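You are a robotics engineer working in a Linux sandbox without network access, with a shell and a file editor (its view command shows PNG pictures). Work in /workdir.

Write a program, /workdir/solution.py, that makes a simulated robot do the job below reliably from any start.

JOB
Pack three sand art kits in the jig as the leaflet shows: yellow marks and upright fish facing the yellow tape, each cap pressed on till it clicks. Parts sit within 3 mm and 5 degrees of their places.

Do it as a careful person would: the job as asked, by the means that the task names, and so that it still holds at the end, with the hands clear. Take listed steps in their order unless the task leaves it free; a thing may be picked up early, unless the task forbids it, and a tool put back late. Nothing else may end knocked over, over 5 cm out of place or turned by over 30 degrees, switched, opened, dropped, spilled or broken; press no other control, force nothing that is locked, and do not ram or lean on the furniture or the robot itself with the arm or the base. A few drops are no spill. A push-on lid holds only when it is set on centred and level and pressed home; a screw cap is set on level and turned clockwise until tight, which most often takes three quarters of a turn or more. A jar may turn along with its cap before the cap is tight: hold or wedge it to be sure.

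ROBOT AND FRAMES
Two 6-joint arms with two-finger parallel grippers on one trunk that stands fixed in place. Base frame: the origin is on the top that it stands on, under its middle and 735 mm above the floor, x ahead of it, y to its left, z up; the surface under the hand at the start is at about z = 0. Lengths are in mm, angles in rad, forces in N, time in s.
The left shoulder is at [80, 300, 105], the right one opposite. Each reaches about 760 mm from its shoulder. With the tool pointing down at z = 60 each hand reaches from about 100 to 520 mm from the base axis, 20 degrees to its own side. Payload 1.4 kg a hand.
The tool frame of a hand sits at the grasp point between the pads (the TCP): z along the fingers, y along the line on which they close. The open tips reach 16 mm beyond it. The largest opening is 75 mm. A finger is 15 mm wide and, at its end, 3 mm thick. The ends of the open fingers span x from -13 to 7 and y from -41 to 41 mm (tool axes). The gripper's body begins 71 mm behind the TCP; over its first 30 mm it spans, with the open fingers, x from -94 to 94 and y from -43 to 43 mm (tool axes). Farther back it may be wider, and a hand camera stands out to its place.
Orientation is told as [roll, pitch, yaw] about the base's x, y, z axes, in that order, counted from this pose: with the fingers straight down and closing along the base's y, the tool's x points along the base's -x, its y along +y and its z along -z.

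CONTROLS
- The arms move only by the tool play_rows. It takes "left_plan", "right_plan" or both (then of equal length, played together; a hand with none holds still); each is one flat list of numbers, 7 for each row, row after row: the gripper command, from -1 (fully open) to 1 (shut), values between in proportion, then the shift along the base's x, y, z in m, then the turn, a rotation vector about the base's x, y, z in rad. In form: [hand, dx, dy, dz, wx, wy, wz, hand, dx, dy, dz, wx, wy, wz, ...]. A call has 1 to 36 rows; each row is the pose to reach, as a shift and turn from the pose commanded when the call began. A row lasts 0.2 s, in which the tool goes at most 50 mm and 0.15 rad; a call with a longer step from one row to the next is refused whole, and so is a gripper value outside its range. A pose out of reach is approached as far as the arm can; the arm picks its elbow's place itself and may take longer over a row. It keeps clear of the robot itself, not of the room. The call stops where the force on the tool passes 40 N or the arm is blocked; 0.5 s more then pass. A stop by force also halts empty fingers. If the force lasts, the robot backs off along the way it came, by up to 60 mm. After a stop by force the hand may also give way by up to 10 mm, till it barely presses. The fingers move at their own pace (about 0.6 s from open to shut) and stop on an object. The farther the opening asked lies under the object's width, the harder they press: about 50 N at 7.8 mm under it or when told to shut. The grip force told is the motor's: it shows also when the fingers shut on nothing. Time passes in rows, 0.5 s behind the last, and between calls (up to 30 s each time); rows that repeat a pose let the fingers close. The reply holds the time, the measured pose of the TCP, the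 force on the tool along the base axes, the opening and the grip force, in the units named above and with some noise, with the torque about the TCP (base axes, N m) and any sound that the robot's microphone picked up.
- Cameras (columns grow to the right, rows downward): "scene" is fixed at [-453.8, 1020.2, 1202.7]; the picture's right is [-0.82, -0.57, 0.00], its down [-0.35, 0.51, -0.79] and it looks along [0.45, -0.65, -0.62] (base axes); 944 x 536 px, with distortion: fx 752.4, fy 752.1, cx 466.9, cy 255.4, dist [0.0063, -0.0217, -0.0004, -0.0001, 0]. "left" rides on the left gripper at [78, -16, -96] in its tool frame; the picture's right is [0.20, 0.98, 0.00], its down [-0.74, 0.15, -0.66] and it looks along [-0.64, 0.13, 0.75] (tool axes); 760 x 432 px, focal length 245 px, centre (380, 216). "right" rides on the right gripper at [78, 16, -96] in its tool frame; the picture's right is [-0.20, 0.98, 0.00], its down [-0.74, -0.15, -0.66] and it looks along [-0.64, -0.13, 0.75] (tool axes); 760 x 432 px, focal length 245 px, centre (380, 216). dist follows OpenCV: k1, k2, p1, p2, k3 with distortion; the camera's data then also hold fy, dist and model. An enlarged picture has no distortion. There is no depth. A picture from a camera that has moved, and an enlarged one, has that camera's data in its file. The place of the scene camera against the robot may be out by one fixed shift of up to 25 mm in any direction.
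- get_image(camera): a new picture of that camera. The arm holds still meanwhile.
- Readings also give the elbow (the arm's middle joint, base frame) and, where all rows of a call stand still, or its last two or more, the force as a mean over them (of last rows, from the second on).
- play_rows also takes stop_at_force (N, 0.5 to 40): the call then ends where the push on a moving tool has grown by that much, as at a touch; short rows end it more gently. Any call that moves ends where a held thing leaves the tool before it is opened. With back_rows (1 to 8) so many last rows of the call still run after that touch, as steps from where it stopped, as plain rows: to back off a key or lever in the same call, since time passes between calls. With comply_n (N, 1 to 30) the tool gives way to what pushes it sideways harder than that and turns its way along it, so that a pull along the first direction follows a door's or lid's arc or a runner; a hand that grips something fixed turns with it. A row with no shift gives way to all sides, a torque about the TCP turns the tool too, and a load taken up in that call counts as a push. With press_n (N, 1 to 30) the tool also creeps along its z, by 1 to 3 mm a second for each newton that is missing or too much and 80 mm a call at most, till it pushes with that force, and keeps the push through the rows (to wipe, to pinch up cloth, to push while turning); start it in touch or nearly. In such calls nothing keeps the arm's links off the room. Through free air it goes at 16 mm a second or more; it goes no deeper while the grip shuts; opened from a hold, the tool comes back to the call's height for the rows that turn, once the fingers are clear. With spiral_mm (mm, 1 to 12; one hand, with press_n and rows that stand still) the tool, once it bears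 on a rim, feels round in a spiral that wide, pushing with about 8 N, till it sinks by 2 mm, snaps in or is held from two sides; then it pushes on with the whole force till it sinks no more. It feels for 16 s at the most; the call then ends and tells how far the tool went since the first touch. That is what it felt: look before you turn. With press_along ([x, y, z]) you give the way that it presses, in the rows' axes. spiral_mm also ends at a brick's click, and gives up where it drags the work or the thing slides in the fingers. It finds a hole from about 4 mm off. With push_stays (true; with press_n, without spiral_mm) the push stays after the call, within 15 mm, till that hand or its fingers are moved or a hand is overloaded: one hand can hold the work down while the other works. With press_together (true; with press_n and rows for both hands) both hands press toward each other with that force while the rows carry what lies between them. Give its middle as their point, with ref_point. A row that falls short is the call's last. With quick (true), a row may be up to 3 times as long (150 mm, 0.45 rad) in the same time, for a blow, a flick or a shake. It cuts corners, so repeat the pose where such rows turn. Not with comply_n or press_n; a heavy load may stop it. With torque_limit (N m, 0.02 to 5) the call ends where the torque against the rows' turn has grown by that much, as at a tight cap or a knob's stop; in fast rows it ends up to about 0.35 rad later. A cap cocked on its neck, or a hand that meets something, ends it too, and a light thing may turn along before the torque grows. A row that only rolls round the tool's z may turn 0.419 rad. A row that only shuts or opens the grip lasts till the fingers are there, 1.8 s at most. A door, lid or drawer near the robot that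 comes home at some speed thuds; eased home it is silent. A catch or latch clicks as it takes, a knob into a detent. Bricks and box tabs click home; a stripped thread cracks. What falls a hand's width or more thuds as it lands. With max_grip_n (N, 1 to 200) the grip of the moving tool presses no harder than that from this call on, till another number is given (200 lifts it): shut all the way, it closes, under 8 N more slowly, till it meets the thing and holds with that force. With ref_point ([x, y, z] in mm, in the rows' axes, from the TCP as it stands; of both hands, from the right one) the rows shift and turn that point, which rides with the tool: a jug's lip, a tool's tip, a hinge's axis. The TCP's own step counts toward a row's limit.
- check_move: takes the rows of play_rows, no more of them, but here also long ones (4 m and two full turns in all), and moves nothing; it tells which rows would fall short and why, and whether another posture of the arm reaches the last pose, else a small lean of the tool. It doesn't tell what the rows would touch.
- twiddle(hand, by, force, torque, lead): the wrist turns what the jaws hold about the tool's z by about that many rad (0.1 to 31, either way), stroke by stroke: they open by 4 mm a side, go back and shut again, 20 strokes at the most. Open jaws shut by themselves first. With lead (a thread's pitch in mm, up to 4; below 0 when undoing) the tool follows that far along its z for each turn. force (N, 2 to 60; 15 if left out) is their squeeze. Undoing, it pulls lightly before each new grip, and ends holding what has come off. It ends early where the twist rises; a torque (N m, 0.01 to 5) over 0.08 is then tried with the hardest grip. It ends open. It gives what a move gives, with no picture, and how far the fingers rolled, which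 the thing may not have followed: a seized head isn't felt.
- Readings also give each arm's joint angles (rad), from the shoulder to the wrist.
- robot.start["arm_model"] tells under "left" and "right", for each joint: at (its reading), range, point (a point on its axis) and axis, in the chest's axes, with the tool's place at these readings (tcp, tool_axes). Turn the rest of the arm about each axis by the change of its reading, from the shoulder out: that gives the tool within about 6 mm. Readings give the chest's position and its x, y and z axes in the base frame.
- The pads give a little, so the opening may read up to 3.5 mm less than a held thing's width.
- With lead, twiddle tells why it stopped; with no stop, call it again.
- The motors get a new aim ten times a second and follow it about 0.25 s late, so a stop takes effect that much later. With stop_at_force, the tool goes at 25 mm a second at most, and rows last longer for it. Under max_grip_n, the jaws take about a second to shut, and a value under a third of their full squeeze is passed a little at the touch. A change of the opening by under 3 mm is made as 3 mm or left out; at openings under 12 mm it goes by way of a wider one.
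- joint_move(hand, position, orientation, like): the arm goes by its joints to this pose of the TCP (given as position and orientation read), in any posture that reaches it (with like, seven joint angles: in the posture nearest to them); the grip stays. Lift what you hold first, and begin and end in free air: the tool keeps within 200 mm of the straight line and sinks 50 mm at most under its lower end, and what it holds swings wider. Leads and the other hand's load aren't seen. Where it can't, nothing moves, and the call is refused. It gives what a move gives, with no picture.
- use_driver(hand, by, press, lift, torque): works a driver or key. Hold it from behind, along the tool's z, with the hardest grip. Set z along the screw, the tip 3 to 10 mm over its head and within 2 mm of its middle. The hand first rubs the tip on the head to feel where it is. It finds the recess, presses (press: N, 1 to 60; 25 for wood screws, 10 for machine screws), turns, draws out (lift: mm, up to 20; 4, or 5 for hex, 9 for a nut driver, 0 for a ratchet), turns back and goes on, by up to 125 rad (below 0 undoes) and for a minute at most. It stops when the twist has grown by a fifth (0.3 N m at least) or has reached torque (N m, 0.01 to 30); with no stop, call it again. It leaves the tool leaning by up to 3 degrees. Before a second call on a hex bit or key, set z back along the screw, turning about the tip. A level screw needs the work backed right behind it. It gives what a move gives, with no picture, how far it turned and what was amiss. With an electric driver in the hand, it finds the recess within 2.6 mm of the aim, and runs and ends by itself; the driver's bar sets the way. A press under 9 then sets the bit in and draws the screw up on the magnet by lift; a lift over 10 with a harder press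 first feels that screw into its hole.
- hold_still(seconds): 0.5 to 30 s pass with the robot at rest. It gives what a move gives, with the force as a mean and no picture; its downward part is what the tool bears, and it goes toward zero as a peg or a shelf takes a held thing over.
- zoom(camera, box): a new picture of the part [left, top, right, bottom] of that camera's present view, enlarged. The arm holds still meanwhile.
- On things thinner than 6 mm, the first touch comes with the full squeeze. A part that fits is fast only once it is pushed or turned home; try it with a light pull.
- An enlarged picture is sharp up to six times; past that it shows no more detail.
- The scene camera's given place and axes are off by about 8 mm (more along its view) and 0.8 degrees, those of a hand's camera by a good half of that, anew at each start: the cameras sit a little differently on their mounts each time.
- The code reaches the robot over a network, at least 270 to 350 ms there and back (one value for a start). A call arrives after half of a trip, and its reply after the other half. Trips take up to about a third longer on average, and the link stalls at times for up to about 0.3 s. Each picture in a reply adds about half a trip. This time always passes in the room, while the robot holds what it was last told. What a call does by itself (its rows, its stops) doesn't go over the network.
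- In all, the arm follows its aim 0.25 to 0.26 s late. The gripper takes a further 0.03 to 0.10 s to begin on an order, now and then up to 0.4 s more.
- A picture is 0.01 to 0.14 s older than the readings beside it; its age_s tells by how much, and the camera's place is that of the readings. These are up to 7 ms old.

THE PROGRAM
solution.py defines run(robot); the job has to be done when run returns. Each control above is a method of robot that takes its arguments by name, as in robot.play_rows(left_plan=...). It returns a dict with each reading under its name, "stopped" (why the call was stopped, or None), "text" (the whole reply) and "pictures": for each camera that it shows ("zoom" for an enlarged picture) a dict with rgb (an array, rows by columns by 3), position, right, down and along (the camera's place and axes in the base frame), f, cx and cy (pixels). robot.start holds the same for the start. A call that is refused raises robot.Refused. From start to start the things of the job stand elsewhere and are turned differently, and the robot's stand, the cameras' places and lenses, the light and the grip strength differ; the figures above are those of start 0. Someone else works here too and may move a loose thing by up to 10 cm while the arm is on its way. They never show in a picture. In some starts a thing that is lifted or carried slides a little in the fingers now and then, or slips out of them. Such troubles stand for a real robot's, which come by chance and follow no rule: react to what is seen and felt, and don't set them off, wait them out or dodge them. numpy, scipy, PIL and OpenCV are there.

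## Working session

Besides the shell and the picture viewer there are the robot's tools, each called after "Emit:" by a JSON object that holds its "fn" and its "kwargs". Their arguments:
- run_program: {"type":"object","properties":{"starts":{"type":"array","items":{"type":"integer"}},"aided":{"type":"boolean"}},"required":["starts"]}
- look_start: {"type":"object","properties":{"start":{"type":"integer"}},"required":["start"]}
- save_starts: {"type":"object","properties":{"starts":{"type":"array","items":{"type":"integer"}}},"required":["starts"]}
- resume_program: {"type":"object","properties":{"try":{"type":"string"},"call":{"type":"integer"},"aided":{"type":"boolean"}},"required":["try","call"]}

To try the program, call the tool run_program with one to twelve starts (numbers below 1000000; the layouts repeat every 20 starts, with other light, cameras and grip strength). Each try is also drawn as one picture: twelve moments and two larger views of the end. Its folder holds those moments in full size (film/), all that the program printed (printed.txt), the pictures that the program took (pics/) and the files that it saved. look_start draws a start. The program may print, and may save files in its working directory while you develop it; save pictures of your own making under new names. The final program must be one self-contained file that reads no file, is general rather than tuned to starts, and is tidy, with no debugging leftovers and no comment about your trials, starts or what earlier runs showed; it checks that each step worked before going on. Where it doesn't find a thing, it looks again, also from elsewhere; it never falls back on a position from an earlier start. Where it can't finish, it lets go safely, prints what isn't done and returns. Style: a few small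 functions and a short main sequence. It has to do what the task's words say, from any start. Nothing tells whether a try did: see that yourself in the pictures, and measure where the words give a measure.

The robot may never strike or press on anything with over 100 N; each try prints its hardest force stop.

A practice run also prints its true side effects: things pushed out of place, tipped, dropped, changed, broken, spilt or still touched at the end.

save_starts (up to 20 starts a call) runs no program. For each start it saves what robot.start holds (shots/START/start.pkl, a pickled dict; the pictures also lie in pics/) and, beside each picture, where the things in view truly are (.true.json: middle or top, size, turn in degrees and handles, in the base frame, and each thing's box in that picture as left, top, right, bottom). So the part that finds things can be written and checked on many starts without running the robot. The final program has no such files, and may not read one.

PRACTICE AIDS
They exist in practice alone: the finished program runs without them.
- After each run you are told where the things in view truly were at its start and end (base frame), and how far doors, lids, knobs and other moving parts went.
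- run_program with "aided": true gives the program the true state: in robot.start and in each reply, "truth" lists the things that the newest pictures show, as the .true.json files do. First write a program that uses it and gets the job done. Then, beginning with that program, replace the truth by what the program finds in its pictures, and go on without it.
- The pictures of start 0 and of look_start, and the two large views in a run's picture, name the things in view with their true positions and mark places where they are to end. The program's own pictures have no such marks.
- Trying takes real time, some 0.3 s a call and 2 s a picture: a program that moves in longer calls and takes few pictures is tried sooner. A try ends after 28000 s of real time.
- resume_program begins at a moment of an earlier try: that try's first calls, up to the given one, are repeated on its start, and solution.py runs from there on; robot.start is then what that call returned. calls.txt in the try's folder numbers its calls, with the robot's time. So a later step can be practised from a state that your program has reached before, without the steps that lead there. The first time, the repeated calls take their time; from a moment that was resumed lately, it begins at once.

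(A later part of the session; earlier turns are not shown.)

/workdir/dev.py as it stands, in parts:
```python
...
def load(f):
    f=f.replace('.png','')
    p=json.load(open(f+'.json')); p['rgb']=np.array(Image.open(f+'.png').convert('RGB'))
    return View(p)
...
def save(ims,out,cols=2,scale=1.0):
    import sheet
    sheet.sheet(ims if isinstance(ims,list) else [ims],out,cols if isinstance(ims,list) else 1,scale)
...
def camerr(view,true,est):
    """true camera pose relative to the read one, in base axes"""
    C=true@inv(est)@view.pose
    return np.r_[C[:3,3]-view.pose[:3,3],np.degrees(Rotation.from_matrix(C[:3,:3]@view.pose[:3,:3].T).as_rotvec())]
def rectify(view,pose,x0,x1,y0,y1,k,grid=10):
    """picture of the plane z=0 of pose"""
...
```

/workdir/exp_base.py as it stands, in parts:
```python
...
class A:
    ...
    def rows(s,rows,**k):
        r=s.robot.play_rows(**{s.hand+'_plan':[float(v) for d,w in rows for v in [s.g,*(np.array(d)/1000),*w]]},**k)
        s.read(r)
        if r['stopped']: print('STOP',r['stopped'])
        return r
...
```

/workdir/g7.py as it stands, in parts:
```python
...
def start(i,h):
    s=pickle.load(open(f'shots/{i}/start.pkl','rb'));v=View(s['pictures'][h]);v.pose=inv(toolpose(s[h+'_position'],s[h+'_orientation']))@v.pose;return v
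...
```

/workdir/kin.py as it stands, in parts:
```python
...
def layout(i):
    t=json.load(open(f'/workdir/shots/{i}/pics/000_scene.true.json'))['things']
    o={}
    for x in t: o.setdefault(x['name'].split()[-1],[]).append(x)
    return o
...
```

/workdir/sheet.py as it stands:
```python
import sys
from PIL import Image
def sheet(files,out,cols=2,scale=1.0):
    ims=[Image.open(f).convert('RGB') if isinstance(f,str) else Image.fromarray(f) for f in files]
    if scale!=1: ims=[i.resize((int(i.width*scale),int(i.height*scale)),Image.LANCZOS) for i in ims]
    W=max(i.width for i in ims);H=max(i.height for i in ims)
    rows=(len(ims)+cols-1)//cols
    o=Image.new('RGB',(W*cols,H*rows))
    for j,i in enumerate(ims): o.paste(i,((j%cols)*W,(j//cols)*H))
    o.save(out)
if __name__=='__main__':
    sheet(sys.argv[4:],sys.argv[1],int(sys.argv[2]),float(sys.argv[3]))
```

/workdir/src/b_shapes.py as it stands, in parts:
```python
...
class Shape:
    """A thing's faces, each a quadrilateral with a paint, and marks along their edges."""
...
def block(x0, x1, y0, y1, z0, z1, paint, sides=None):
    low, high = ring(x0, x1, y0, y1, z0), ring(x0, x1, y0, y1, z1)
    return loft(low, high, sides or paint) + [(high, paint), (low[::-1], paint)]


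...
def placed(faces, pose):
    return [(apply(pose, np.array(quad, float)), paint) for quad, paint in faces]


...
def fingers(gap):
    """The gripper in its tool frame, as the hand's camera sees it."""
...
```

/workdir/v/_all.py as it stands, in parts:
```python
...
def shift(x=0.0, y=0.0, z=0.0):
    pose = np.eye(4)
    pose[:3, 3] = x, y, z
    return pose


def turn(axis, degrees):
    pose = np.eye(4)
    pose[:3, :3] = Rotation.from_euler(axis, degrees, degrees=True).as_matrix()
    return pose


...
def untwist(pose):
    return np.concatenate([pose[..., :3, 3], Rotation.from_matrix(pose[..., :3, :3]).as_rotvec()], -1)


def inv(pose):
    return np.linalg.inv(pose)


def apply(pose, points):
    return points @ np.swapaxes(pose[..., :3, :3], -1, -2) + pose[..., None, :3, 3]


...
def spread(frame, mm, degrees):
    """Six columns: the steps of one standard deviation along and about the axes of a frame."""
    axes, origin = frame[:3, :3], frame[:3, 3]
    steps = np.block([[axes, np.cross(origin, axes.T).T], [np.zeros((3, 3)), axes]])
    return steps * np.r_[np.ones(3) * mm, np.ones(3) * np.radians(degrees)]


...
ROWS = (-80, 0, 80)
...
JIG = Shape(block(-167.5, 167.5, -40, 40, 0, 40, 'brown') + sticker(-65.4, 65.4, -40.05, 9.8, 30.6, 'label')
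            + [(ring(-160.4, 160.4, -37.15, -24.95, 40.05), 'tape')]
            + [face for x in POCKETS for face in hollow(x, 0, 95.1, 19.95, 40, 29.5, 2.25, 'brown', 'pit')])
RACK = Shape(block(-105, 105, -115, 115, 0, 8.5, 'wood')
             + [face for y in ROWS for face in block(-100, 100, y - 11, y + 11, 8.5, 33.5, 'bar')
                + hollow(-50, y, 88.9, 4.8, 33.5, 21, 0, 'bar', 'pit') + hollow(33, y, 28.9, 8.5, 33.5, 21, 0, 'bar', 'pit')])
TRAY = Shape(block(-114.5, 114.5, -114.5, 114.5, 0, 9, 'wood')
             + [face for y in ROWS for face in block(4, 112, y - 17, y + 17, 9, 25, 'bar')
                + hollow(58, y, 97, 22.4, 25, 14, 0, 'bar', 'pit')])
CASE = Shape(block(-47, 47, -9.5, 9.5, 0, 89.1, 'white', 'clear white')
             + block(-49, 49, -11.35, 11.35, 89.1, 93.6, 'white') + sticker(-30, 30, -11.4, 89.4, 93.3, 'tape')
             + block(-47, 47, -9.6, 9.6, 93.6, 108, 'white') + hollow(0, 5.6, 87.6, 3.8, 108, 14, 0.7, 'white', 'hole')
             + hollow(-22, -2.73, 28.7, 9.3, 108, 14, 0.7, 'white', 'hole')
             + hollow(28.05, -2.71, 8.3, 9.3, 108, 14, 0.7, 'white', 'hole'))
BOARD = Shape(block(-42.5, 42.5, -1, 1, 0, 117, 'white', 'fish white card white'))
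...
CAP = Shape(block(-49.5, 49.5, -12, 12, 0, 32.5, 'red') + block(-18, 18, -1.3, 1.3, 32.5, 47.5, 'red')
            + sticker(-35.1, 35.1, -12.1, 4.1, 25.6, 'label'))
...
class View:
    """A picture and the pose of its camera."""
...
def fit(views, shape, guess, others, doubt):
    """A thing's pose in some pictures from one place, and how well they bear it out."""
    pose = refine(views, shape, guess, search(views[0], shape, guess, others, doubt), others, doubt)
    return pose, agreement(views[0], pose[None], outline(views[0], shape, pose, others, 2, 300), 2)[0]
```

```bash
cd /workdir; cat > src/d_kinematics.py <<'E'


# ---------------------------------------------------------------- kinematics

UPPER_ARM, FOREARM, ELBOW_BEND = 264.0, 252.25, 1.811
LOWER = np.array([-2.58, -1.536, 0.035, -1.536, -1.536, -2.059])
UPPER = np.array([2.58, 2.059, 3.054, 1.536, 1.536, 2.059])
UP = np.array([0.0, 0.0, 1.0])


def dot(a, b):
    return (a * b).sum(-1)


def forward(base, joints):
    """The tool's pose for joint angles, and each joint's place and axis."""
    swing, shoulder, elbow, wrist, side, roll = np.moveaxis(joints, -1, 0)[..., None]
    out = np.concatenate([np.cos(swing), np.sin(swing), 0 * swing], -1)
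    across = np.cross(UP, out)
    rise, pitch = ELBOW_BEND - shoulder - elbow, np.pi - shoulder - elbow - wrist
    link, zero = out * np.sin(pitch) - UP * np.cos(pitch), -out * np.cos(pitch) - UP * np.sin(pitch)
    z = link * np.cos(side) + across * np.sin(side)
    x = zero * np.cos(roll) + np.cross(z, zero) * np.sin(roll)
    places = np.cumsum([base + 0 * out, 20 * out, UPPER_ARM * (out * np.sin(shoulder) + UP * np.cos(shoulder)),
                        FOREARM * (out * np.cos(rise) + UP * np.sin(rise)), 74 * link, 40 * z], 0)
    pose = np.zeros(out.shape[:-1] + (4, 4))
    pose[..., :3, :], pose[..., 3, 3] = np.stack([x, np.cross(z, x), z, places[4] + 44 * x + 166.4 * z], -1), 1
    axes = [UP + 0 * out, across, across, across, np.cross(link, across), z]
    return pose, np.moveaxis(places, 0, -2), np.stack(axes, -2)


def inverse(base, pose):
    """The joint angles for a pose of the tool, and how far (rad) the arm then is from being stretched."""
    x, z = pose[..., :3, 0], pose[..., :3, 2]
    centre = pose[..., :3, 3] - 44 * x - 166.4 * z - base
    swing = np.arctan2(centre[..., 1], centre[..., 0])
    out = np.stack([np.cos(swing), np.sin(swing), 0 * swing], -1)
    pitch, side = np.arctan2(dot(z, out), -z[..., 2]), np.arcsin(np.clip(dot(z, np.cross(UP, out)), -1, 1))
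    far, high = dot(centre, out) - 20 - 74 * np.sin(pitch), centre[..., 2] + 74 * np.cos(pitch)
    span = np.hypot(far, high)
    bend = np.arccos(np.clip((span ** 2 - UPPER_ARM ** 2 - FOREARM ** 2) / (2 * UPPER_ARM * FOREARM), -1, 1))
    shoulder = np.arctan2(far, high) - np.arctan2(FOREARM * np.sin(bend), UPPER_ARM + FOREARM * np.cos(bend))
    elbow = bend + ELBOW_BEND - np.pi / 2
    zero = -out * np.cos(pitch)[..., None] - UP * np.sin(pitch)[..., None]
    roll = np.arctan2(dot(x, np.cross(z, zero)), dot(x, zero))
    joints = np.stack([swing, shoulder, elbow, np.pi - pitch - shoulder - elbow, side, roll], -1)
    return joints, (UPPER_ARM + FOREARM - span) / 200
E
cat > h1.py <<'E'
from dev import *
BASE={'left':np.array([60,300,105.]),'right':np.array([60,-300,105.])}
def tool(p,R):
    T=np.eye(4);T[:3,:3]=R;T[:3,3]=p;return T
def faces(S,T=np.eye(4)): return placed(zip(S.quads,S.paint),T)
def adj(T): return spread(T,1,np.degrees(1))
def screws(h,q):
    T,pl,ax=forward(BASE[h],q);return np.r_[np.cross(pl,ax).T,ax.T]
TR=Shape(faces(TRAY)+sum([faces(CASE,shift(58,y,11)) for y in ROWS],[])+sum([faces(CAP,shift(-60,y,9)) for y in ROWS[:2]],[]))
RK=Shape(faces(RACK)+sum([faces(BOARD,shift(-50,y,12)) for y in ROWS],[]))
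if __name__=='__main__':
  out={}
  for n in (10,30,31):
    st,log=pickle.load(open(f'runs/007_start{n}/log.pkl','rb'))
    jg=[t for t in st['truth'] if 'jig' in t['name']][0]
    J=shift(*jg['centre'][:2])@turn('z',jg['yaw'])
    for h in('left','right'):
        v=View(st['pictures'][h]);T=tool(st[h+'_position'],Rotation.from_euler('xyz',st[h+'_orientation']).as_matrix()@np.diag([-1,1,-1]))
        M=inv(T)@v.pose;v.pose=M;P,s=fit([v],fingers(75),np.eye(4),[],spread(M,4,.3));M=inv(P)@M;print(n,h,'mount',s,M[:3,3])
        d=np.zeros(6);Pd=np.eye(6)*.04**2;rows=[]
        for k,(hh,p,R,ja,f,pic) in enumerate([l for l in log if l[0]==h]):
            q,_=inverse(BASE[h],tool(p,R));Tt=forward(BASE[h],q+d)[0];v=View(pic);v.pose=Tt@M
            S,A=(JIG,J) if k>=14 else (TR,shift(295,195)@turn('z',-90)) if h=='left' else (RK,shift(295,-425)@turn('z',-90))
            Jq=adj(inv(A))@screws(h,q+d);N=spread(inv(A)@Tt,4,1.);C=Jq@Pd@Jq.T+N@N.T
            best=max([fit([v],S,A,[(fingers(75),Tt)],np.linalg.cholesky(C)) for _ in range(3 if k<3 else 1)],key=lambda r:r[1]);P,s=best
            e=-untwist(inv(A)@P);Tm=A@inv(P)@Tt
            print(k,round(float(s),2),Tm[:3,3]-p,np.degrees(Rotation.from_matrix(Tm[:3,:3]@R.T).as_rotvec()),'|',np.degrees(inverse(BASE[h],Tm)[0]-q),'q',q)
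            if s>.45:
                K=Pd@Jq.T@inv(C);d=d+K@e;Pd=Pd-K@Jq@Pd;rows.append((q,Tm,k))
        out[n,h]=rows
  pickle.dump(out,open('v/err.pkl','wb'))
E
time python3 h1.py > v/h1.txt; head -46 v/h1.txt | cut -c1-150; awk '$2<0.45' v/h1.txt | wc -l
```

```text
10 left mount 0.83674777 [ 78.45 -22.82 -99.59]
0 0.77 [ -3.06  -2.95 -12.73] [ 3.72  2.82 -3.6 ] | [-2.56  2.88 -1.14  1.87  3.3   2.1 ] q [ 0.01 -0.38  1.93  1.3  -0.39 -1.85]
1 0.75 [-2.28  1.02 -8.72] [ 3.6   1.69 -4.05] | [-1.48  3.24 -2.29  2.54  3.22  2.85] q [-0.16 -0.17  1.9   1.37 -0.46 -1.85]
2 0.79 [ -3.97  -3.3  -11.37] [ 3.58  3.12 -3.78] | [-2.69  2.94 -1.47  2.18  3.31  2.02] q [ 0.05 -0.32  1.94  1.24 -0.34 -1.62]
3 0.69 [-2.81  6.23 -6.83] [ 4.82  2.46 -4.12] | [-0.99  3.23 -2.52  3.44  3.26  3.46] q [-0.37 -0.08  1.66  1.43 -0.05 -1.55]
4 0.74 [ -4.27   1.01 -10.27] [ 4.06  2.42 -4.01] | [-2.56  2.69 -0.84  1.52  3.45  2.2 ] q [-0.08 -0.45  2.03  1.35 -0.28 -1.5 ]
5 0.7 [-3.56 -8.06 -8.98] [ 2.35  2.93 -3.91] | [-3.47  2.16 -1.12  1.5   3.01  0.83] q [ 0.31 -0.24  1.93  1.33 -0.5  -1.38]
6 0.72 [-3.16  4.44 -8.94] [ 4.27  2.15 -3.63] | [-1.82  2.53 -0.97  1.84  3.39  2.6 ] q [-0.16 -0.34  1.9   1.35 -0.24 -0.98]
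7 0.68 [-1.59  3.92 -6.7 ] [ 3.66  1.34 -3.95] | [-1.35  2.84 -2.4   2.71  3.27  2.96] q [-0.17 -0.04  1.75  1.37 -0.44 -0.87]
8 0.75 [-1.13  7.36 -6.72] [ 4.54  1.65 -4.03] | [-1.27  2.73 -1.4   2.26  3.34  3.34] q [-0.31 -0.24  1.81  1.39 -0.2  -0.68]
9 0.68 [ 7.12 10.14  1.11] [ 5.98  1.33 -4.3 ] | [ 0.33  2.01 -0.22  1.45  2.92  5.3 ] q [-0.76 -0.32  1.88  1.44  0.33  0.31]
10 0.63 [ 6.43  5.78 -3.67] [ 6.08  1.87 -3.55] | [ 1.22  2.2  -0.11  1.09  1.87  5.95] q [-0.73 -0.49  2.06  1.25  0.37  1.62]
11 0.67 [ 9.63  6.2  -3.56] [ 7.08  0.46 -3.72] | [ 1.98  1.93 -0.07  1.32  1.95  7.  ] q [-1.05 -0.36  1.94  1.31  0.45  1.71]
12 0.67 [ 3.98  2.52 -6.04] [ 5.59  2.64 -3.96] | [ 0.09  2.66 -0.56  1.77  1.98  5.04] q [-0.56 -0.43  1.97  1.27  0.25  1.88]
13 0.62 [ 6.3   6.58 -5.83] [ 6.03  1.56 -3.82] | [ 1.1   2.81 -1.21  2.49  2.09  5.7 ] q [-0.76 -0.27  1.9   1.24  0.19  1.96]
14 0.73 [ 9.43  9.32 -9.86] [ 5.87 -0.87 -3.79] | [ 0.96  3.61 -4.19  5.62  2.36  5.58] q [-1.04  0.43  1.03  1.37 -0.1   1.93]
15 0.72 [  8.85   5.62 -19.53] [ 5.28  2.72 -3.96] | [  0.9    8.99 -11.38  10.79   1.32   5.91] q [-0.72  0.47  1.21  1.21 -0.52 -1.55]
16 0.73 [ 12.79   8.21 -21.35] [ 5.53  2.85 -3.61] | [  1.62   9.87 -13.13  11.91   0.72   6.21] q [-0.77  0.51  1.11  1.2  -0.47 -1.61]
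17 0.76 [  4.82  12.54 -12.51] [ 5.24 -0.7  -4.33] | [ 0.45  4.16 -5.03  6.15  3.63  5.24] q [-0.88  0.43  1.18  1.43 -0.36 -1.76]
18 0.78 [  6.23  11.22 -14.63] [ 5.43 -1.25 -3.85] | [ 0.59  4.45 -5.67  6.87  3.34  5.56] q [-0.93  0.4   1.16  1.34 -0.41 -1.81]
19 0.76 [  7.14  13.81 -13.58] [ 6.89 -1.09 -3.6 ] | [ 0.64  3.54 -3.82  5.36  3.06  5.25] q [-1.06  0.32  1.27  1.24  0.04 -1.81]
20 0.64 [  0.33   9.06 -17.73] [ 5.85 -1.75 -3.56] | [-0.34  3.46 -4.35  5.5   3.8   4.87] q [-0.87  0.53  0.95  1.3  -0.3  -1.88]
21 0.72 [ 10.62   7.17 -24.65] [ 6.67  2.53 -4.14] | [  1.42  10.77 -14.92  12.63   0.85   6.29] q [-0.86  0.52  0.99  1.27 -0.3  -1.95]
10 right mount 0.6813814 [ 84.18  16.8  -96.11]
0 0.43 [-3.38  1.51 -9.8 ] [-0.4   2.55  0.94] | [ 0.38  0.54  1.16  0.67  0.02 -0.62] q [ 0.09 -0.45  2.01  1.22 -0.34 -1.97]
1 0.51 [ 5.61  7.28 -6.13] [1.45 4.73 1.06] | [ 1.8   4.44 -3.04  3.74  0.2   0.8 ] q [-0.26 -0.22  1.79  1.41 -0.26 -1.91]
2 0.63 [ 4.57 11.83 -6.23] [3.28 2.45 1.18] | [ 2.36  2.29 -1.1   2.6   0.55  1.3 ] q [-0.77 -0.25  1.79  1.42  0.17 -1.84]
3 0.51 [ 5.94  2.69 -4.84] [0.61 5.32 0.69] | [ 0.36  4.8  -3.6   3.96  0.56 -0.35] q [-0.02 -0.12  1.81  1.37 -0.52 -1.42]
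4 0.54 [ 4.88  7.13 -5.07] [0.8  4.98 0.93] | [ 1.63  4.48 -3.37  4.22 -0.04  0.75] q [-0.17 -0.06  1.75  1.3  -0.39 -1.22]
5 0.49 [ 6.19 10.68 -4.57] [1.41 4.74 1.  ] | [ 2.6   4.15 -3.27  4.72 -0.43  1.68] q [-0.36 -0.05  1.72  1.28 -0.4  -1.21]
6 0.63 [ 3.57  1.25 -3.44] [0.18 4.99 0.7 ] | [-0.03  4.48 -2.42  2.71  0.53 -0.69] q [ 0.05 -0.41  1.96  1.39 -0.31 -1.16]
7 0.58 [ 4.98  8.59 -3.96] [1.42 4.79 0.95] | [ 2.13  4.27 -3.05  4.22  0.02  1.27] q [-0.28 -0.14  1.78  1.35 -0.36 -1.18]
8 0.56 [ 5.79  2.17 -3.28] [0.42 5.26 0.65] | [ 0.22  4.8  -3.9   4.11  0.56 -0.49] q [ 0.02 -0.04  1.69  1.43 -0.51 -1.02]
9 0.55 [ 7.35  3.66 -1.81] [1.02 5.   0.83] | [ 0.56  4.93 -4.61  4.52  0.74 -0.41] q [-0.05  0.08  1.66  1.46 -0.52 -0.98]
10 0.67 [ 5.34 11.16 -0.24] [3.32 3.19 1.07] | [ 2.32  3.42 -2.97  4.07  0.53  1.29] q [-0.69 -0.07  1.66  1.43  0.02 -0.63]
11 0.55 [ 8.4  12.2  -6.57] [2.7  3.09 0.84] | [ 5.08  2.43 -0.83  1.26 -1.58  4.13] q [-0.84 -0.49  2.02  1.29  0.32  1.57]
12 0.46 [ 7.06 10.92 -6.93] [2.64 3.1  0.76] | [ 3.37  2.74 -1.34  2.06 -0.84  2.55] q [-0.78 -0.29  1.87  1.27  0.25  1.57]
13 0.47 [ 0.77 12.22 -5.23] [3.19 0.15 1.05] | [0.91 0.3  1.33 0.87 1.92 0.15] q [-0.89 -0.29  1.97  1.3   0.36  1.85]
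14 0.73 [ 2.53 -3.98 -8.17] [-2.13  2.75  0.75] | [-0.99  3.22 -1.85  2.88 -0.19 -2.14] q [ 0.41 -0.39  2.12  0.99  0.43  1.9 ]
15 0.76 [ 1.86 -6.5  -2.14] [-2.18  3.05  0.68] | [-1.2   3.1  -2.73  3.77 -0.09 -1.96] q [ 0.53 -0.06  1.58  1.44  0.21  0.98]
16 0.74 [ 1.54 -1.19  1.08] [-0.53  3.19  1.01] | [-0.21  3.41 -3.41  3.73  0.05 -1.31] q [0.19 0.03 1.67 1.43 0.4  0.79]
17 0.81 [ 0.62 -7.28 -1.37] [-2.1   3.16  1.02] | [-1.52  2.88 -2.    3.31  0.25 -2.56] q [ 0.55 -0.23  1.8   1.38  0.15  0.62]
18 0.75 [  5.39 -10.69  -1.96] [-3.93  1.91  0.94] | [-2.25  1.53 -0.43  2.23 -0.2  -3.36] q [ 1.05 -0.19  1.83  1.43 -0.31 -0.96]
19 0.7 [  5.49 -11.98  -6.17] [-2.63  2.39  0.73] | [-2.25  0.29  0.99  0.8   0.74 -3.28] q [ 1.03  0.16  1.48  1.45 -0.46 -1.09]
20 0.68 [-0.19 -6.02 -5.68] [-2.5   2.35  1.18] | [-0.88  2.05 -1.14  2.69 -0.34 -2.23] q [ 0.56 -0.22  1.8   1.28  0.13 -1.72]
21 0.62 [  6.61  -8.21 -11.44] [-4.66  2.34  1.1 ] | [-2.62  2.47 -0.63  2.07  0.72 -3.92] q [ 1.   -0.34  2.05  1.02 -0.34 -1.94]
6
real	0m20.251s
user	0m27.688s
sys	0m0.909s
```

```bash
cd /workdir; cat > h2.py <<'E'
from h1 import *
out=pickle.load(open('v/err.pkl','rb'))
def torque(h,q):
    T,pl,ax=forward(BASE[h],q)
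    cm=[((pl[1]+pl[2])/2,1.2,2),((pl[2]+pl[3])/2,1.0,3),((pl[3]+pl[4])/2,.45,4),(pl[5],.4,5),(apply(T,np.array([[-35,0,-85.]]))[0],.7,6)]
    return np.array([sum(m*np.cross(c-pl[j],[0,0,-9.81])@ax[j]/1000 for c,m,n in cm if j<n) for j in range(6)])
def cols(h,q,which):
    T=forward(BASE[h],q)[0];S=screws(h,q);t=torque(h,q);c=[]
    if 'd' in which: c.append(S*np.radians(2))
    if 'b' in which: c.append(spread(shift(*BASE[h]),4,0.01)[:,:3])
    if 'B' in which: c.append(spread(shift(*BASE[h]),4,1)[:,3:5])
    if 'm' in which: c.append(spread(T,1.5,0.01)[:,:3])
    if 'M' in which: c.append(spread(T,1.5,.5)[:,3:])
    if 'g' in which: c.append(S*t*np.radians([1,.3,.3,1,1,1]))
    if 's' in which: c.append(S*np.tanh(t/.05)*np.radians(.5))
    if 'q' in which: c.append(S*(q-[0,0,1.7,1.3,0,0])*np.radians(1))
    W=np.block([[T[:3,:3],0*np.eye(3)],[0*np.eye(3),T[:3,:3]]])
    return W@adj(inv(T))@np.hstack(c),T,W
for which in ['d','db','dbB','dbmM','dg','dbg','dbgmM','dbgsmM','dbBgsmM','dbgqmM','dbBgsqmM']:
    res=[];pars=[]
    for (n,h),rows in out.items():
        A=[];b=[]
        for q,Tm,k in rows:
            if k>=14 and n==31 and 0: continue
            c,T,W=cols(h,q,which);jig=np.zeros((6,3))
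            if k>=14 and n==31: jig=(W@adj(inv(T))@spread(shift(252,-81),.3,.3))[:,[0,1,5]]
            A.append(np.c_[c,jig]);b.append(W@untwist(inv(T)@Tm))
        A=np.array(A);b=np.array(b);w0=np.r_[[1/1.]*3,[1/np.radians(.3)]*3];w=np.ones(len(b))
        for it in range(6):
            AA=(A*w0[:,None]*w[:,None,None]).reshape(-1,A.shape[2]);x=np.linalg.solve(AA.T@AA+np.eye(A.shape[2]),AA.T@(b*w0*w[:,None]).ravel())
            r=b-A@x;w=1/np.sqrt(1+((r*w0)**2).sum(1)/12)
        r[:,3:]=np.degrees(r[:,3:]);res.append(r);pars.append(x)
    R=np.concatenate(res);print(which,'rms',R.std(0),'mad',1.48*np.median(abs(R),0))
    if which in('dbg','dbgqmM'): print(np.array(pars))
    if which=='dbgmM': keep=res
print(keep[0]);print(keep[1])
E
python3 h2.py
```

```text
d rms [2.89 5.7  2.46 0.63 0.86 0.21] mad [2.77 4.72 2.22 0.51 0.51 0.29]
db rms [2.   1.38 1.77 0.51 0.82 0.2 ] mad [1.3  1.4  1.34 0.41 0.55 0.23]
dbB rms [2.03 1.29 1.56 0.45 0.8  0.19] mad [1.23 1.21 0.66 0.33 0.43 0.21]
dbmM rms [1.85 1.2  1.81 0.43 0.82 0.2 ] mad [0.82 1.05 1.36 0.35 0.46 0.21]
dg rms [3.04 5.58 1.82 0.66 0.87 0.22] mad [2.39 3.87 1.71 0.47 0.48 0.29]
dbg rms [1.87 1.2  1.42 0.39 0.76 0.21] mad [0.94 0.89 1.17 0.32 0.47 0.23]
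[[-0.37 -0.52  0.    1.71  1.29  2.01  4.15 -1.43  0.03  0.    0.43  0.61  1.21  1.41  0.02  0.    0.    0.  ]
 [ 0.18  0.13  0.01  1.74  0.1  -0.35  3.98  0.09  0.39  0.    0.17  0.24  0.22  0.99  0.02  0.    0.    0.  ]
 [-0.32 -0.24  0.07  1.86  1.26  2.01  3.8  -1.32 -0.41  0.    0.23  0.19  0.84  0.5   0.22  0.    0.    0.  ]
 [ 0.21  0.04  0.01  1.74  0.09 -0.2   4.05  0.04  0.31  0.    0.26  0.16  0.7   1.39  0.06  0.    0.    0.  ]
 [ 0.02  0.06 -0.75  0.51  0.1  -1.22 -0.18  0.41 -0.47  0.    0.27  0.34  0.48  0.59  0.   -0.16  0.93 -1.25]
 [ 0.09 -0.09  0.05 -0.37  0.04  1.13 -0.72 -0.64 -0.21  0.   -0.07 -0.34  0.52  0.96 -0.14 -0.66 -0.3  -1.15]]
dbgmM rms [1.84 1.15 1.48 0.36 0.75 0.2 ] mad [0.84 0.91 1.13 0.32 0.32 0.2 ]
dbgsmM rms [1.83 1.13 1.47 0.37 0.75 0.2 ] mad [0.94 0.87 1.13 0.31 0.33 0.2 ]
dbBgsmM rms [1.83 1.09 1.49 0.33 0.77 0.18] mad [0.87 0.71 0.58 0.19 0.29 0.2 ]
dbgqmM rms [1.85 1.12 1.47 0.36 0.76 0.2 ] mad [0.98 0.84 1.17 0.32 0.31 0.2 ]
[[-0.27 -0.38  0.19  1.51  1.29  1.98  3.84 -1.6   0.1  -0.22 -0.27 -1.01 -0.22 -0.73  0.56  0.    0.24  0.71  0.74  0.13  0.03 -0.03 -0.09 -0.53  0.2  -0.15  0.02  0.    0.    0.  ]
 [ 0.28  0.17  0.12  1.68  0.03 -0.24  3.96 -0.06  0.08 -0.16  0.27 -0.7  -0.8   0.02 -0.13  0.    0.09  0.07  0.41  0.42  0.03 -0.05  0.06  0.16  0.24 -0.29  0.03  0.    0.    0.  ]
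 [-0.28 -0.07  0.15  1.55  1.28  1.95  3.44 -1.47  0.11 -0.05 -0.3  -0.49 -0.06 -0.05  0.57  0.   -0.03  0.57  0.49  0.08  0.15 -0.16 -0.1  -0.85  0.19 -0.19 -0.    0.    0.    0.  ]
 [ 0.29  0.16  0.1   1.68  0.02 -0.13  3.85 -0.08  0.2  -0.31  0.02 -0.33 -0.59 -0.2  -0.04  0.    0.17  0.    0.64  0.52  0.02 -0.18  0.25  0.35  0.45 -0.44  0.    0.    0.    0.  ]
 [ 0.03 -0.08 -0.63  0.49  0.13 -1.14 -0.07  0.2  -0.54 -0.25 -0.35 -0.85  0.27 -0.07 -0.2   0.    0.29  0.46  0.07  0.14  0.15  0.05 -0.43 -0.65  0.01 -0.12  0.05 -0.01  0.12 -1.32]
 [ 0.21  0.11 -0.09 -0.21 -0.01  1.21 -0.97 -0.77 -0.22 -0.39  0.03  0.49 -0.78  0.03  0.29  0.   -0.22 -0.41  0.36  0.41 -0.13 -0.25  0.12 -0.13 -0.6  -0.52  0.04 -0.38 -0.09 -0.15]]
dbBgsqmM rms [1.84 1.09 1.48 0.32 0.77 0.18] mad [0.89 0.68 0.54 0.18 0.29 0.18]
[[ 0.61 -0.58  0.57 -0.24 -0.03 -0.1 ]
 [ 0.92  0.12  0.43  0.07 -0.13  0.27]
 [ 0.59 -0.71  0.9  -0.21 -0.05 -0.15]
 [-0.4  -0.    0.71  0.08 -0.09  0.23]
 [-0.02 -0.27  0.18  0.02 -0.21 -0.12]
 [ 0.42 -0.58  1.04 -0.33 -0.15 -0.03]
 [ 0.1   0.38 -0.19  0.03 -0.21  0.21]
 [ 0.32  0.67  0.65  0.09 -0.32  0.17]
 [-0.1   0.08 -0.34  0.2  -0.16  0.03]
 [-1.29 -0.24 -1.11  0.44 -0.18  0.01]
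 [ 0.   -0.26 -0.68 -0.02 -0.16  0.13]
 [-0.81 -0.89 -1.82  0.5   0.06  0.05]
 [ 0.23 -1.91 -0.79 -0.06 -0.08 -0.25]
 [ 0.74 -0.11 -0.57  0.17 -0.01  0.13]
 [ 0.37  0.99  0.58  0.14 -0.31  0.1 ]
 [ 5.12 -1.75 -3.53  0.41  3.04 -0.55]
 [ 8.33  0.56 -3.74  0.3   3.32 -0.37]
 [-0.64  1.92 -0.69  0.49 -0.21 -0.07]
 [-0.17  1.2   0.51  0.41 -0.18 -0.17]
 [-0.38 -0.02  0.52  0.3  -0.14  0.07]
 [-4.9   0.49  0.76 -0.04 -1.22 -0.26]
 [ 5.78 -1.47 -6.19  0.79  2.99 -0.77]]
[[ 1.41  0.66 -0.3   0.22  0.09  0.04]
 [-2.19 -0.54 -0.38  0.24 -0.99  0.04]
 [ 0.91 -1.22 -1.05  0.16  0.45 -0.2 ]
 [ 0.48  1.33 -0.98 -0.36  0.24 -0.06]
 [ 0.32  2.73  0.15 -0.62  0.27 -0.01]
 [ 0.71 -0.9   0.16  0.1   0.19 -0.35]
 [ 0.09  1.75 -0.37 -0.26  0.25 -0.06]
 [ 0.96 -1.27 -1.08  0.01  0.44 -0.26]
 [ 1.97 -0.69 -1.12  0.18  0.28 -0.01]
 [-0.77 -0.34  1.22  0.21 -0.08 -0.1 ]
 [ 1.09  0.87  0.16  0.04  0.38 -0.06]
 [ 0.4  -0.45 -0.23  0.12  0.21 -0.19]
 [-7.09  0.28  0.28  0.51 -2.46  0.15]
 [-0.41  0.26  1.29 -0.22 -0.62 -0.01]
 [-0.3  -0.32  1.34 -0.26 -0.33 -0.38]
 [-0.34  0.22  1.83  0.07 -0.52  0.04]
 [-1.3  -0.27  1.1  -0.15 -0.31 -0.11]
 [-1.4  -0.66 -0.33 -0.05 -0.79 -0.09]
 [-0.89 -4.14 -3.27  1.28 -0.53 -0.2 ]
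 [-1.75 -0.1   1.76  0.18 -1.51  0.05]
 [ 0.54  0.32 -1.63 -0.44 -0.28  0.13]]
```

```bash
cd /workdir; python3 sheet.py v/a.png 4 0.5 $(for i in $(seq 0 19); do echo shots/$i/pics/000_scene.png; done); python3 - <<'E'
from dev import *
for i in range(20):
    s=pickle.load(open(f'shots/{i}/start.pkl','rb'));p=s['pictures']['scene'];print(i,np.round(p['position']),np.round(p['along'],2),round(p['f']),p['rgb'].shape,np.round(p.get('dist',0),3),s['left_position'],s['right_position'])
E
```

```text
0 [-454. 1020. 1203.] [ 0.45 -0.65 -0.62] 752 (536, 944, 3) [ 0.01 -0.02 -0.   -0.    0.  ] [397.0, 296.9, 121.0] [164.2, -538.5, 127.7]
1 [-218.  178. 1364.] [ 0.36 -0.05 -0.93] 752 (536, 944, 3) [ 0.01 -0.02 -0.   -0.    0.  ] [396.6, 296.9, 125.9] [387.0, -218.3, 127.4]
2 [ -10.  313. 1028.] [ 0.32 -0.28 -0.91] 595 (536, 944, 3) [ 0.01 -0.02 -0.   -0.    0.  ] [235.0, 498.9, 125.3] [396.3, -296.7, 122.6]
3 [-202.  650. 1095.] [ 0.39 -0.54 -0.75] 694 (536, 944, 3) [ 0.01 -0.02 -0.   -0.    0.  ] [399.1, 296.7, 128.3] [165.8, -536.4, 126.3]
4 [-387.  628. 1005.] [ 0.48 -0.58 -0.66] 752 (536, 944, 3) [ 0.01 -0.02 -0.   -0.    0.  ] [396.9, 296.5, 121.6] [165.7, -536.3, 126.5]
5 [ 141. 1080.  325.] [ 0.14 -0.95 -0.27] 745 (536, 944, 3) [ 0.01 -0.02 -0.   -0.    0.  ] [396.9, 296.6, 117.0] [396.0, -296.9, 122.3]
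6 [-132.  432.  814.] [ 0.37 -0.57 -0.74] 525 (536, 944, 3) [ 0.01 -0.02 -0.   -0.    0.  ] [396.6, 296.9, 121.8] [167.0, -536.3, 126.6]
7 [-207.  384.  801.] [ 0.47 -0.55 -0.69] 608 (536, 944, 3) [ 0.01 -0.02 -0.   -0.    0.  ] [396.7, 296.7, 119.1] [168.2, -539.0, 127.9]
8 [-173.  849.  878.] [ 0.32 -0.74 -0.58] 752 (536, 944, 3) [ 0.01 -0.02 -0.   -0.    0.  ] [397.9, 296.8, 115.6] [162.2, -537.1, 126.3]
9 [ -99.  395. 1094.] [ 0.29 -0.21 -0.93] 592 (536, 944, 3) [ 0.01 -0.02 -0.   -0.    0.  ] [398.3, 296.4, 107.3] [398.0, -296.8, 124.4]
10 [-306.  333.  739.] [ 0.57 -0.55 -0.61] 709 (536, 944, 3) [ 0.01 -0.02 -0.   -0.    0.  ] [397.8, 296.6, 109.0] [159.5, -539.6, 122.9]
11 [-415. 1160. 1022.] [ 0.44 -0.74 -0.52] 752 (536, 944, 3) [ 0.01 -0.02 -0.   -0.    0.  ] [397.2, 296.4, 120.8] [167.2, -534.7, 125.1]
12 [-489. 1627. 1244.] [ 0.37 -0.79 -0.5 ] 752 (536, 944, 3) [ 0.01 -0.02 -0.   -0.    0.  ] [396.7, 296.4, 119.5] [182.9, -533.0, 124.7]
13 [-149.  575. 1149.] [ 0.37 -0.51 -0.78] 719 (536, 944, 3) [ 0.01 -0.02 -0.   -0.    0.  ] [397.5, 296.6, 113.4] [171.1, -535.0, 122.4]
14 [-274. 1247. 1251.] [ 0.32 -0.67 -0.66] 752 (536, 944, 3) [ 0.01 -0.02 -0.   -0.    0.  ] [219.0, 511.9, 130.0] [394.2, -297.1, 124.0]
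15 [-124.  292.  893.] [ 0.44 -0.43 -0.79] 573 (536, 944, 3) [ 0.01 -0.02 -0.   -0.    0.  ] [396.4, 296.6, 119.4] [160.5, -540.1, 123.7]
16 [-454.  861. 1349.] [ 0.4  -0.58 -0.71] 752 (536, 944, 3) [ 0.01 -0.02 -0.   -0.    0.  ] [398.1, 296.5, 117.2] [170.7, -537.8, 129.3]
17 [-185.  320.  907.] [ 0.5  -0.44 -0.75] 677 (536, 944, 3) [ 0.01 -0.02 -0.   -0.    0.  ] [396.4, 297.2, 121.7] [180.9, -528.7, 128.8]
18 [-162.  698. 1083.] [ 0.34 -0.59 -0.74] 682 (536, 944, 3) [ 0.01 -0.02 -0.   -0.    0.  ] [397.4, 296.7, 128.6] [162.1, -541.5, 126.7]
19 [-348.  851. 1390.] [ 0.4  -0.55 -0.73] 752 (536, 944, 3) [ 0.01 -0.02 -0.   -0.    0.  ] [396.4, 297.0, 120.8] [174.0, -532.9, 123.2]
```

View /workdir/v/a.png

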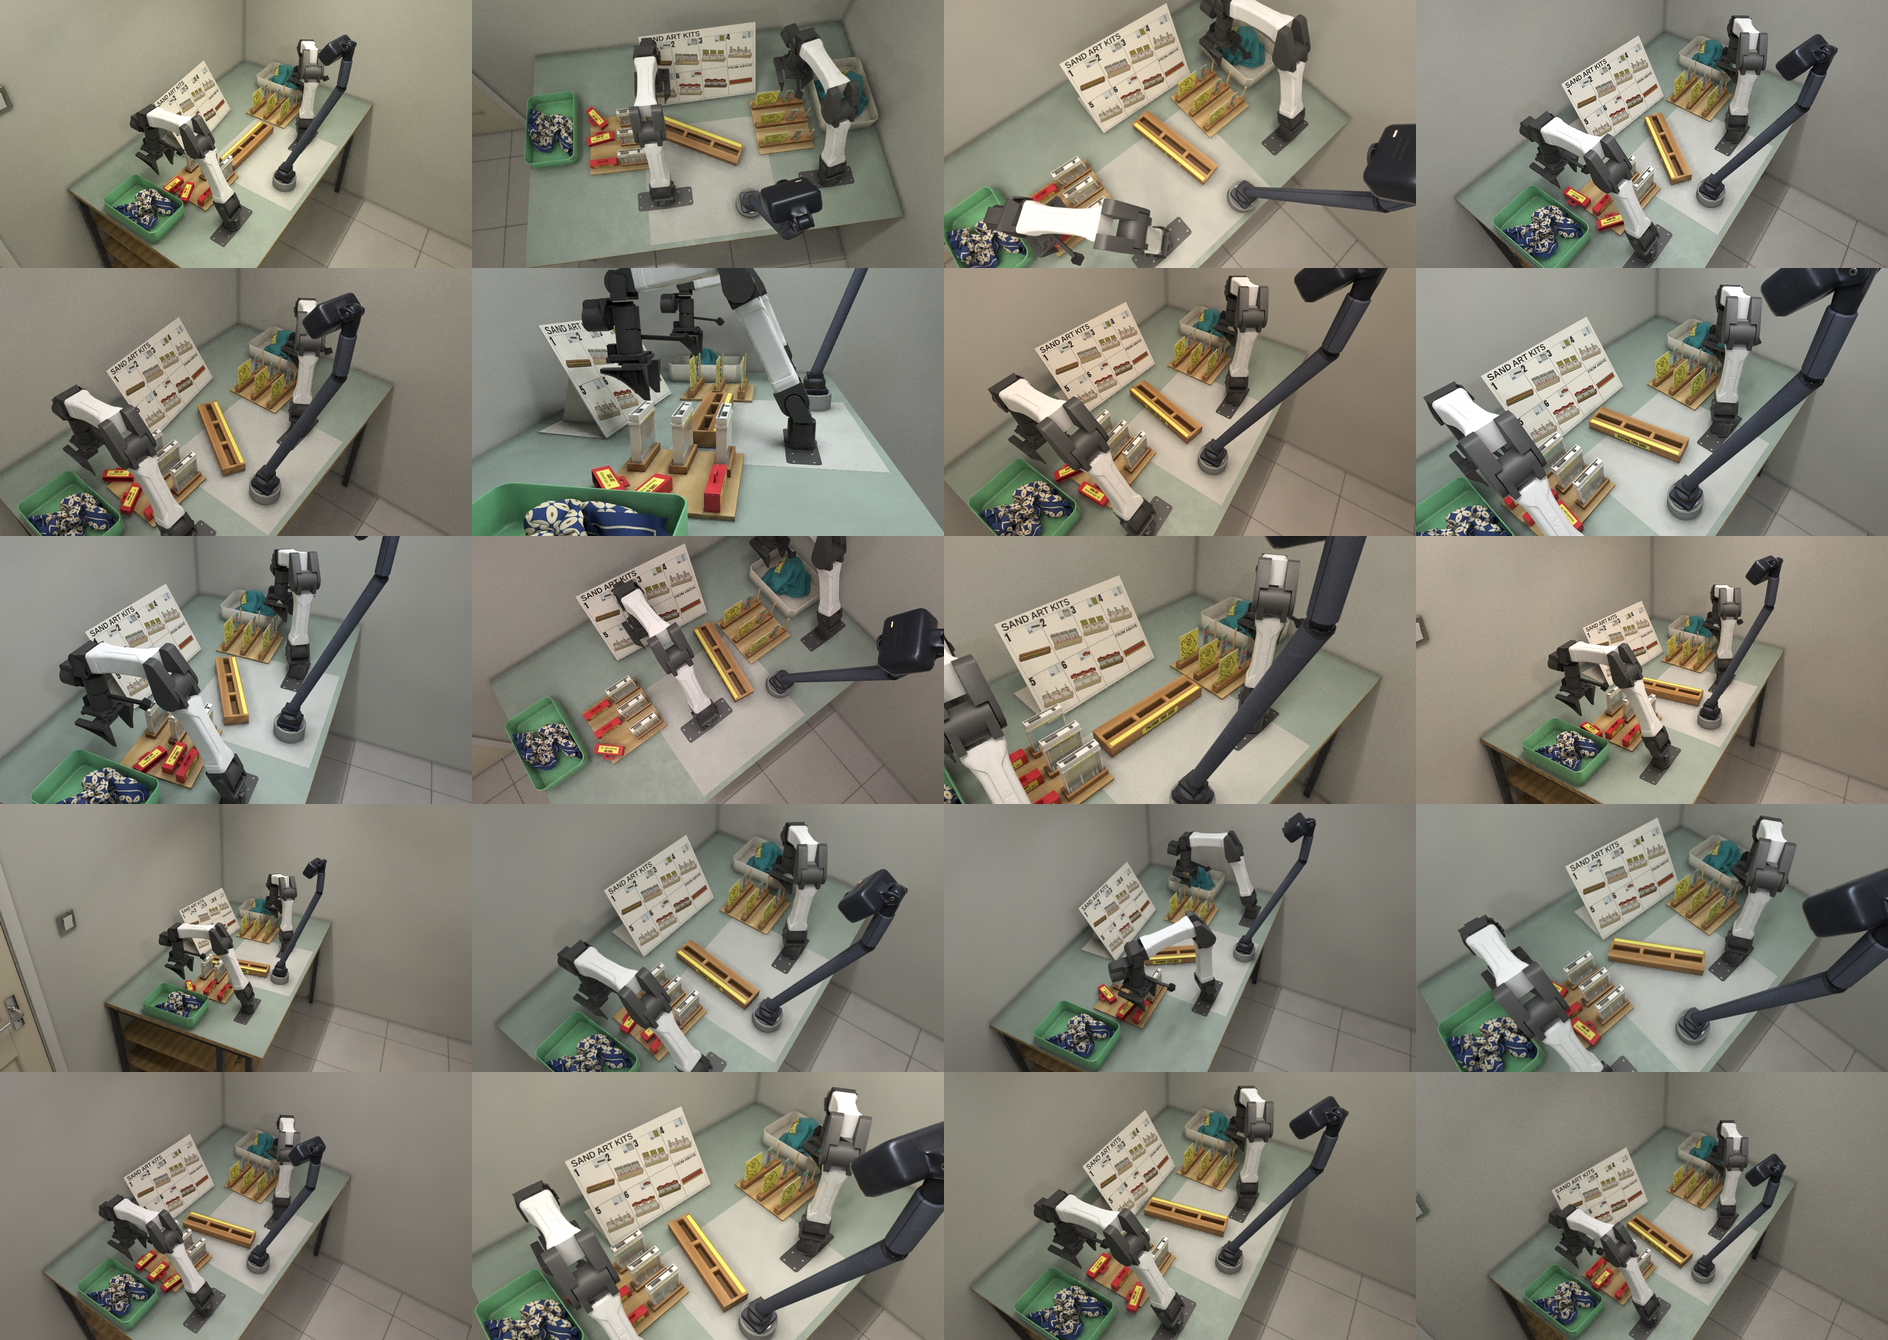

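```bash
cd /workdir; cat > h3.py <<'E'
from h1 import *
from kin import layout
def scene(i):
    s=pickle.load(open(f'shots/{i}/start.pkl','rb'));return View(s['pictures']['scene'])
def anchors(i):
    L=layout(i);J=shift(*L['jig'][0]['centre'][:2])@turn('z',L['jig'][0]['yaw'])
    R=shift(L['strip'][1]['centre'][0],L['strip'][1]['centre'][1]+33)@turn('z',-90)
    c=L['case'][1];T=shift(*c['centre'][:2])@turn('z',c['yaw'])@shift(-58)
    return J,R,T
if __name__=='__main__':
  ims=[]
  for i in (1,9,3,19):
    v=scene(i);J,R,T=anchors(i)
    S=Shape(faces(JIG,J)+faces(RK,R)+faces(TRAY,T))
    P,s=fit([v],S,np.eye(4),[],spread(v.pose,15,.8));print(s,camerr(v,np.eye(4),P))
    off=shift(R[0,3]-295,R[1,3]+425)
    ims.append(rectify(v,P@off@turn('z',-90),-700,900,-150,750,0.55,50))
  save(ims,'v/a.png',2)
E
python3 h3.py
```

```text
0.58692783 [-1.47  7.94 11.62  0.16 -0.23  0.44]
0.65431315 [12.52 17.76 12.53  0.49  0.42  0.  ]
0.5660465 [-4.86 11.45  6.56 -0.2   0.02  0.15]
0.5900186 [ 9.16 -4.16  4.49 -0.53 -0.68  0.17]
```

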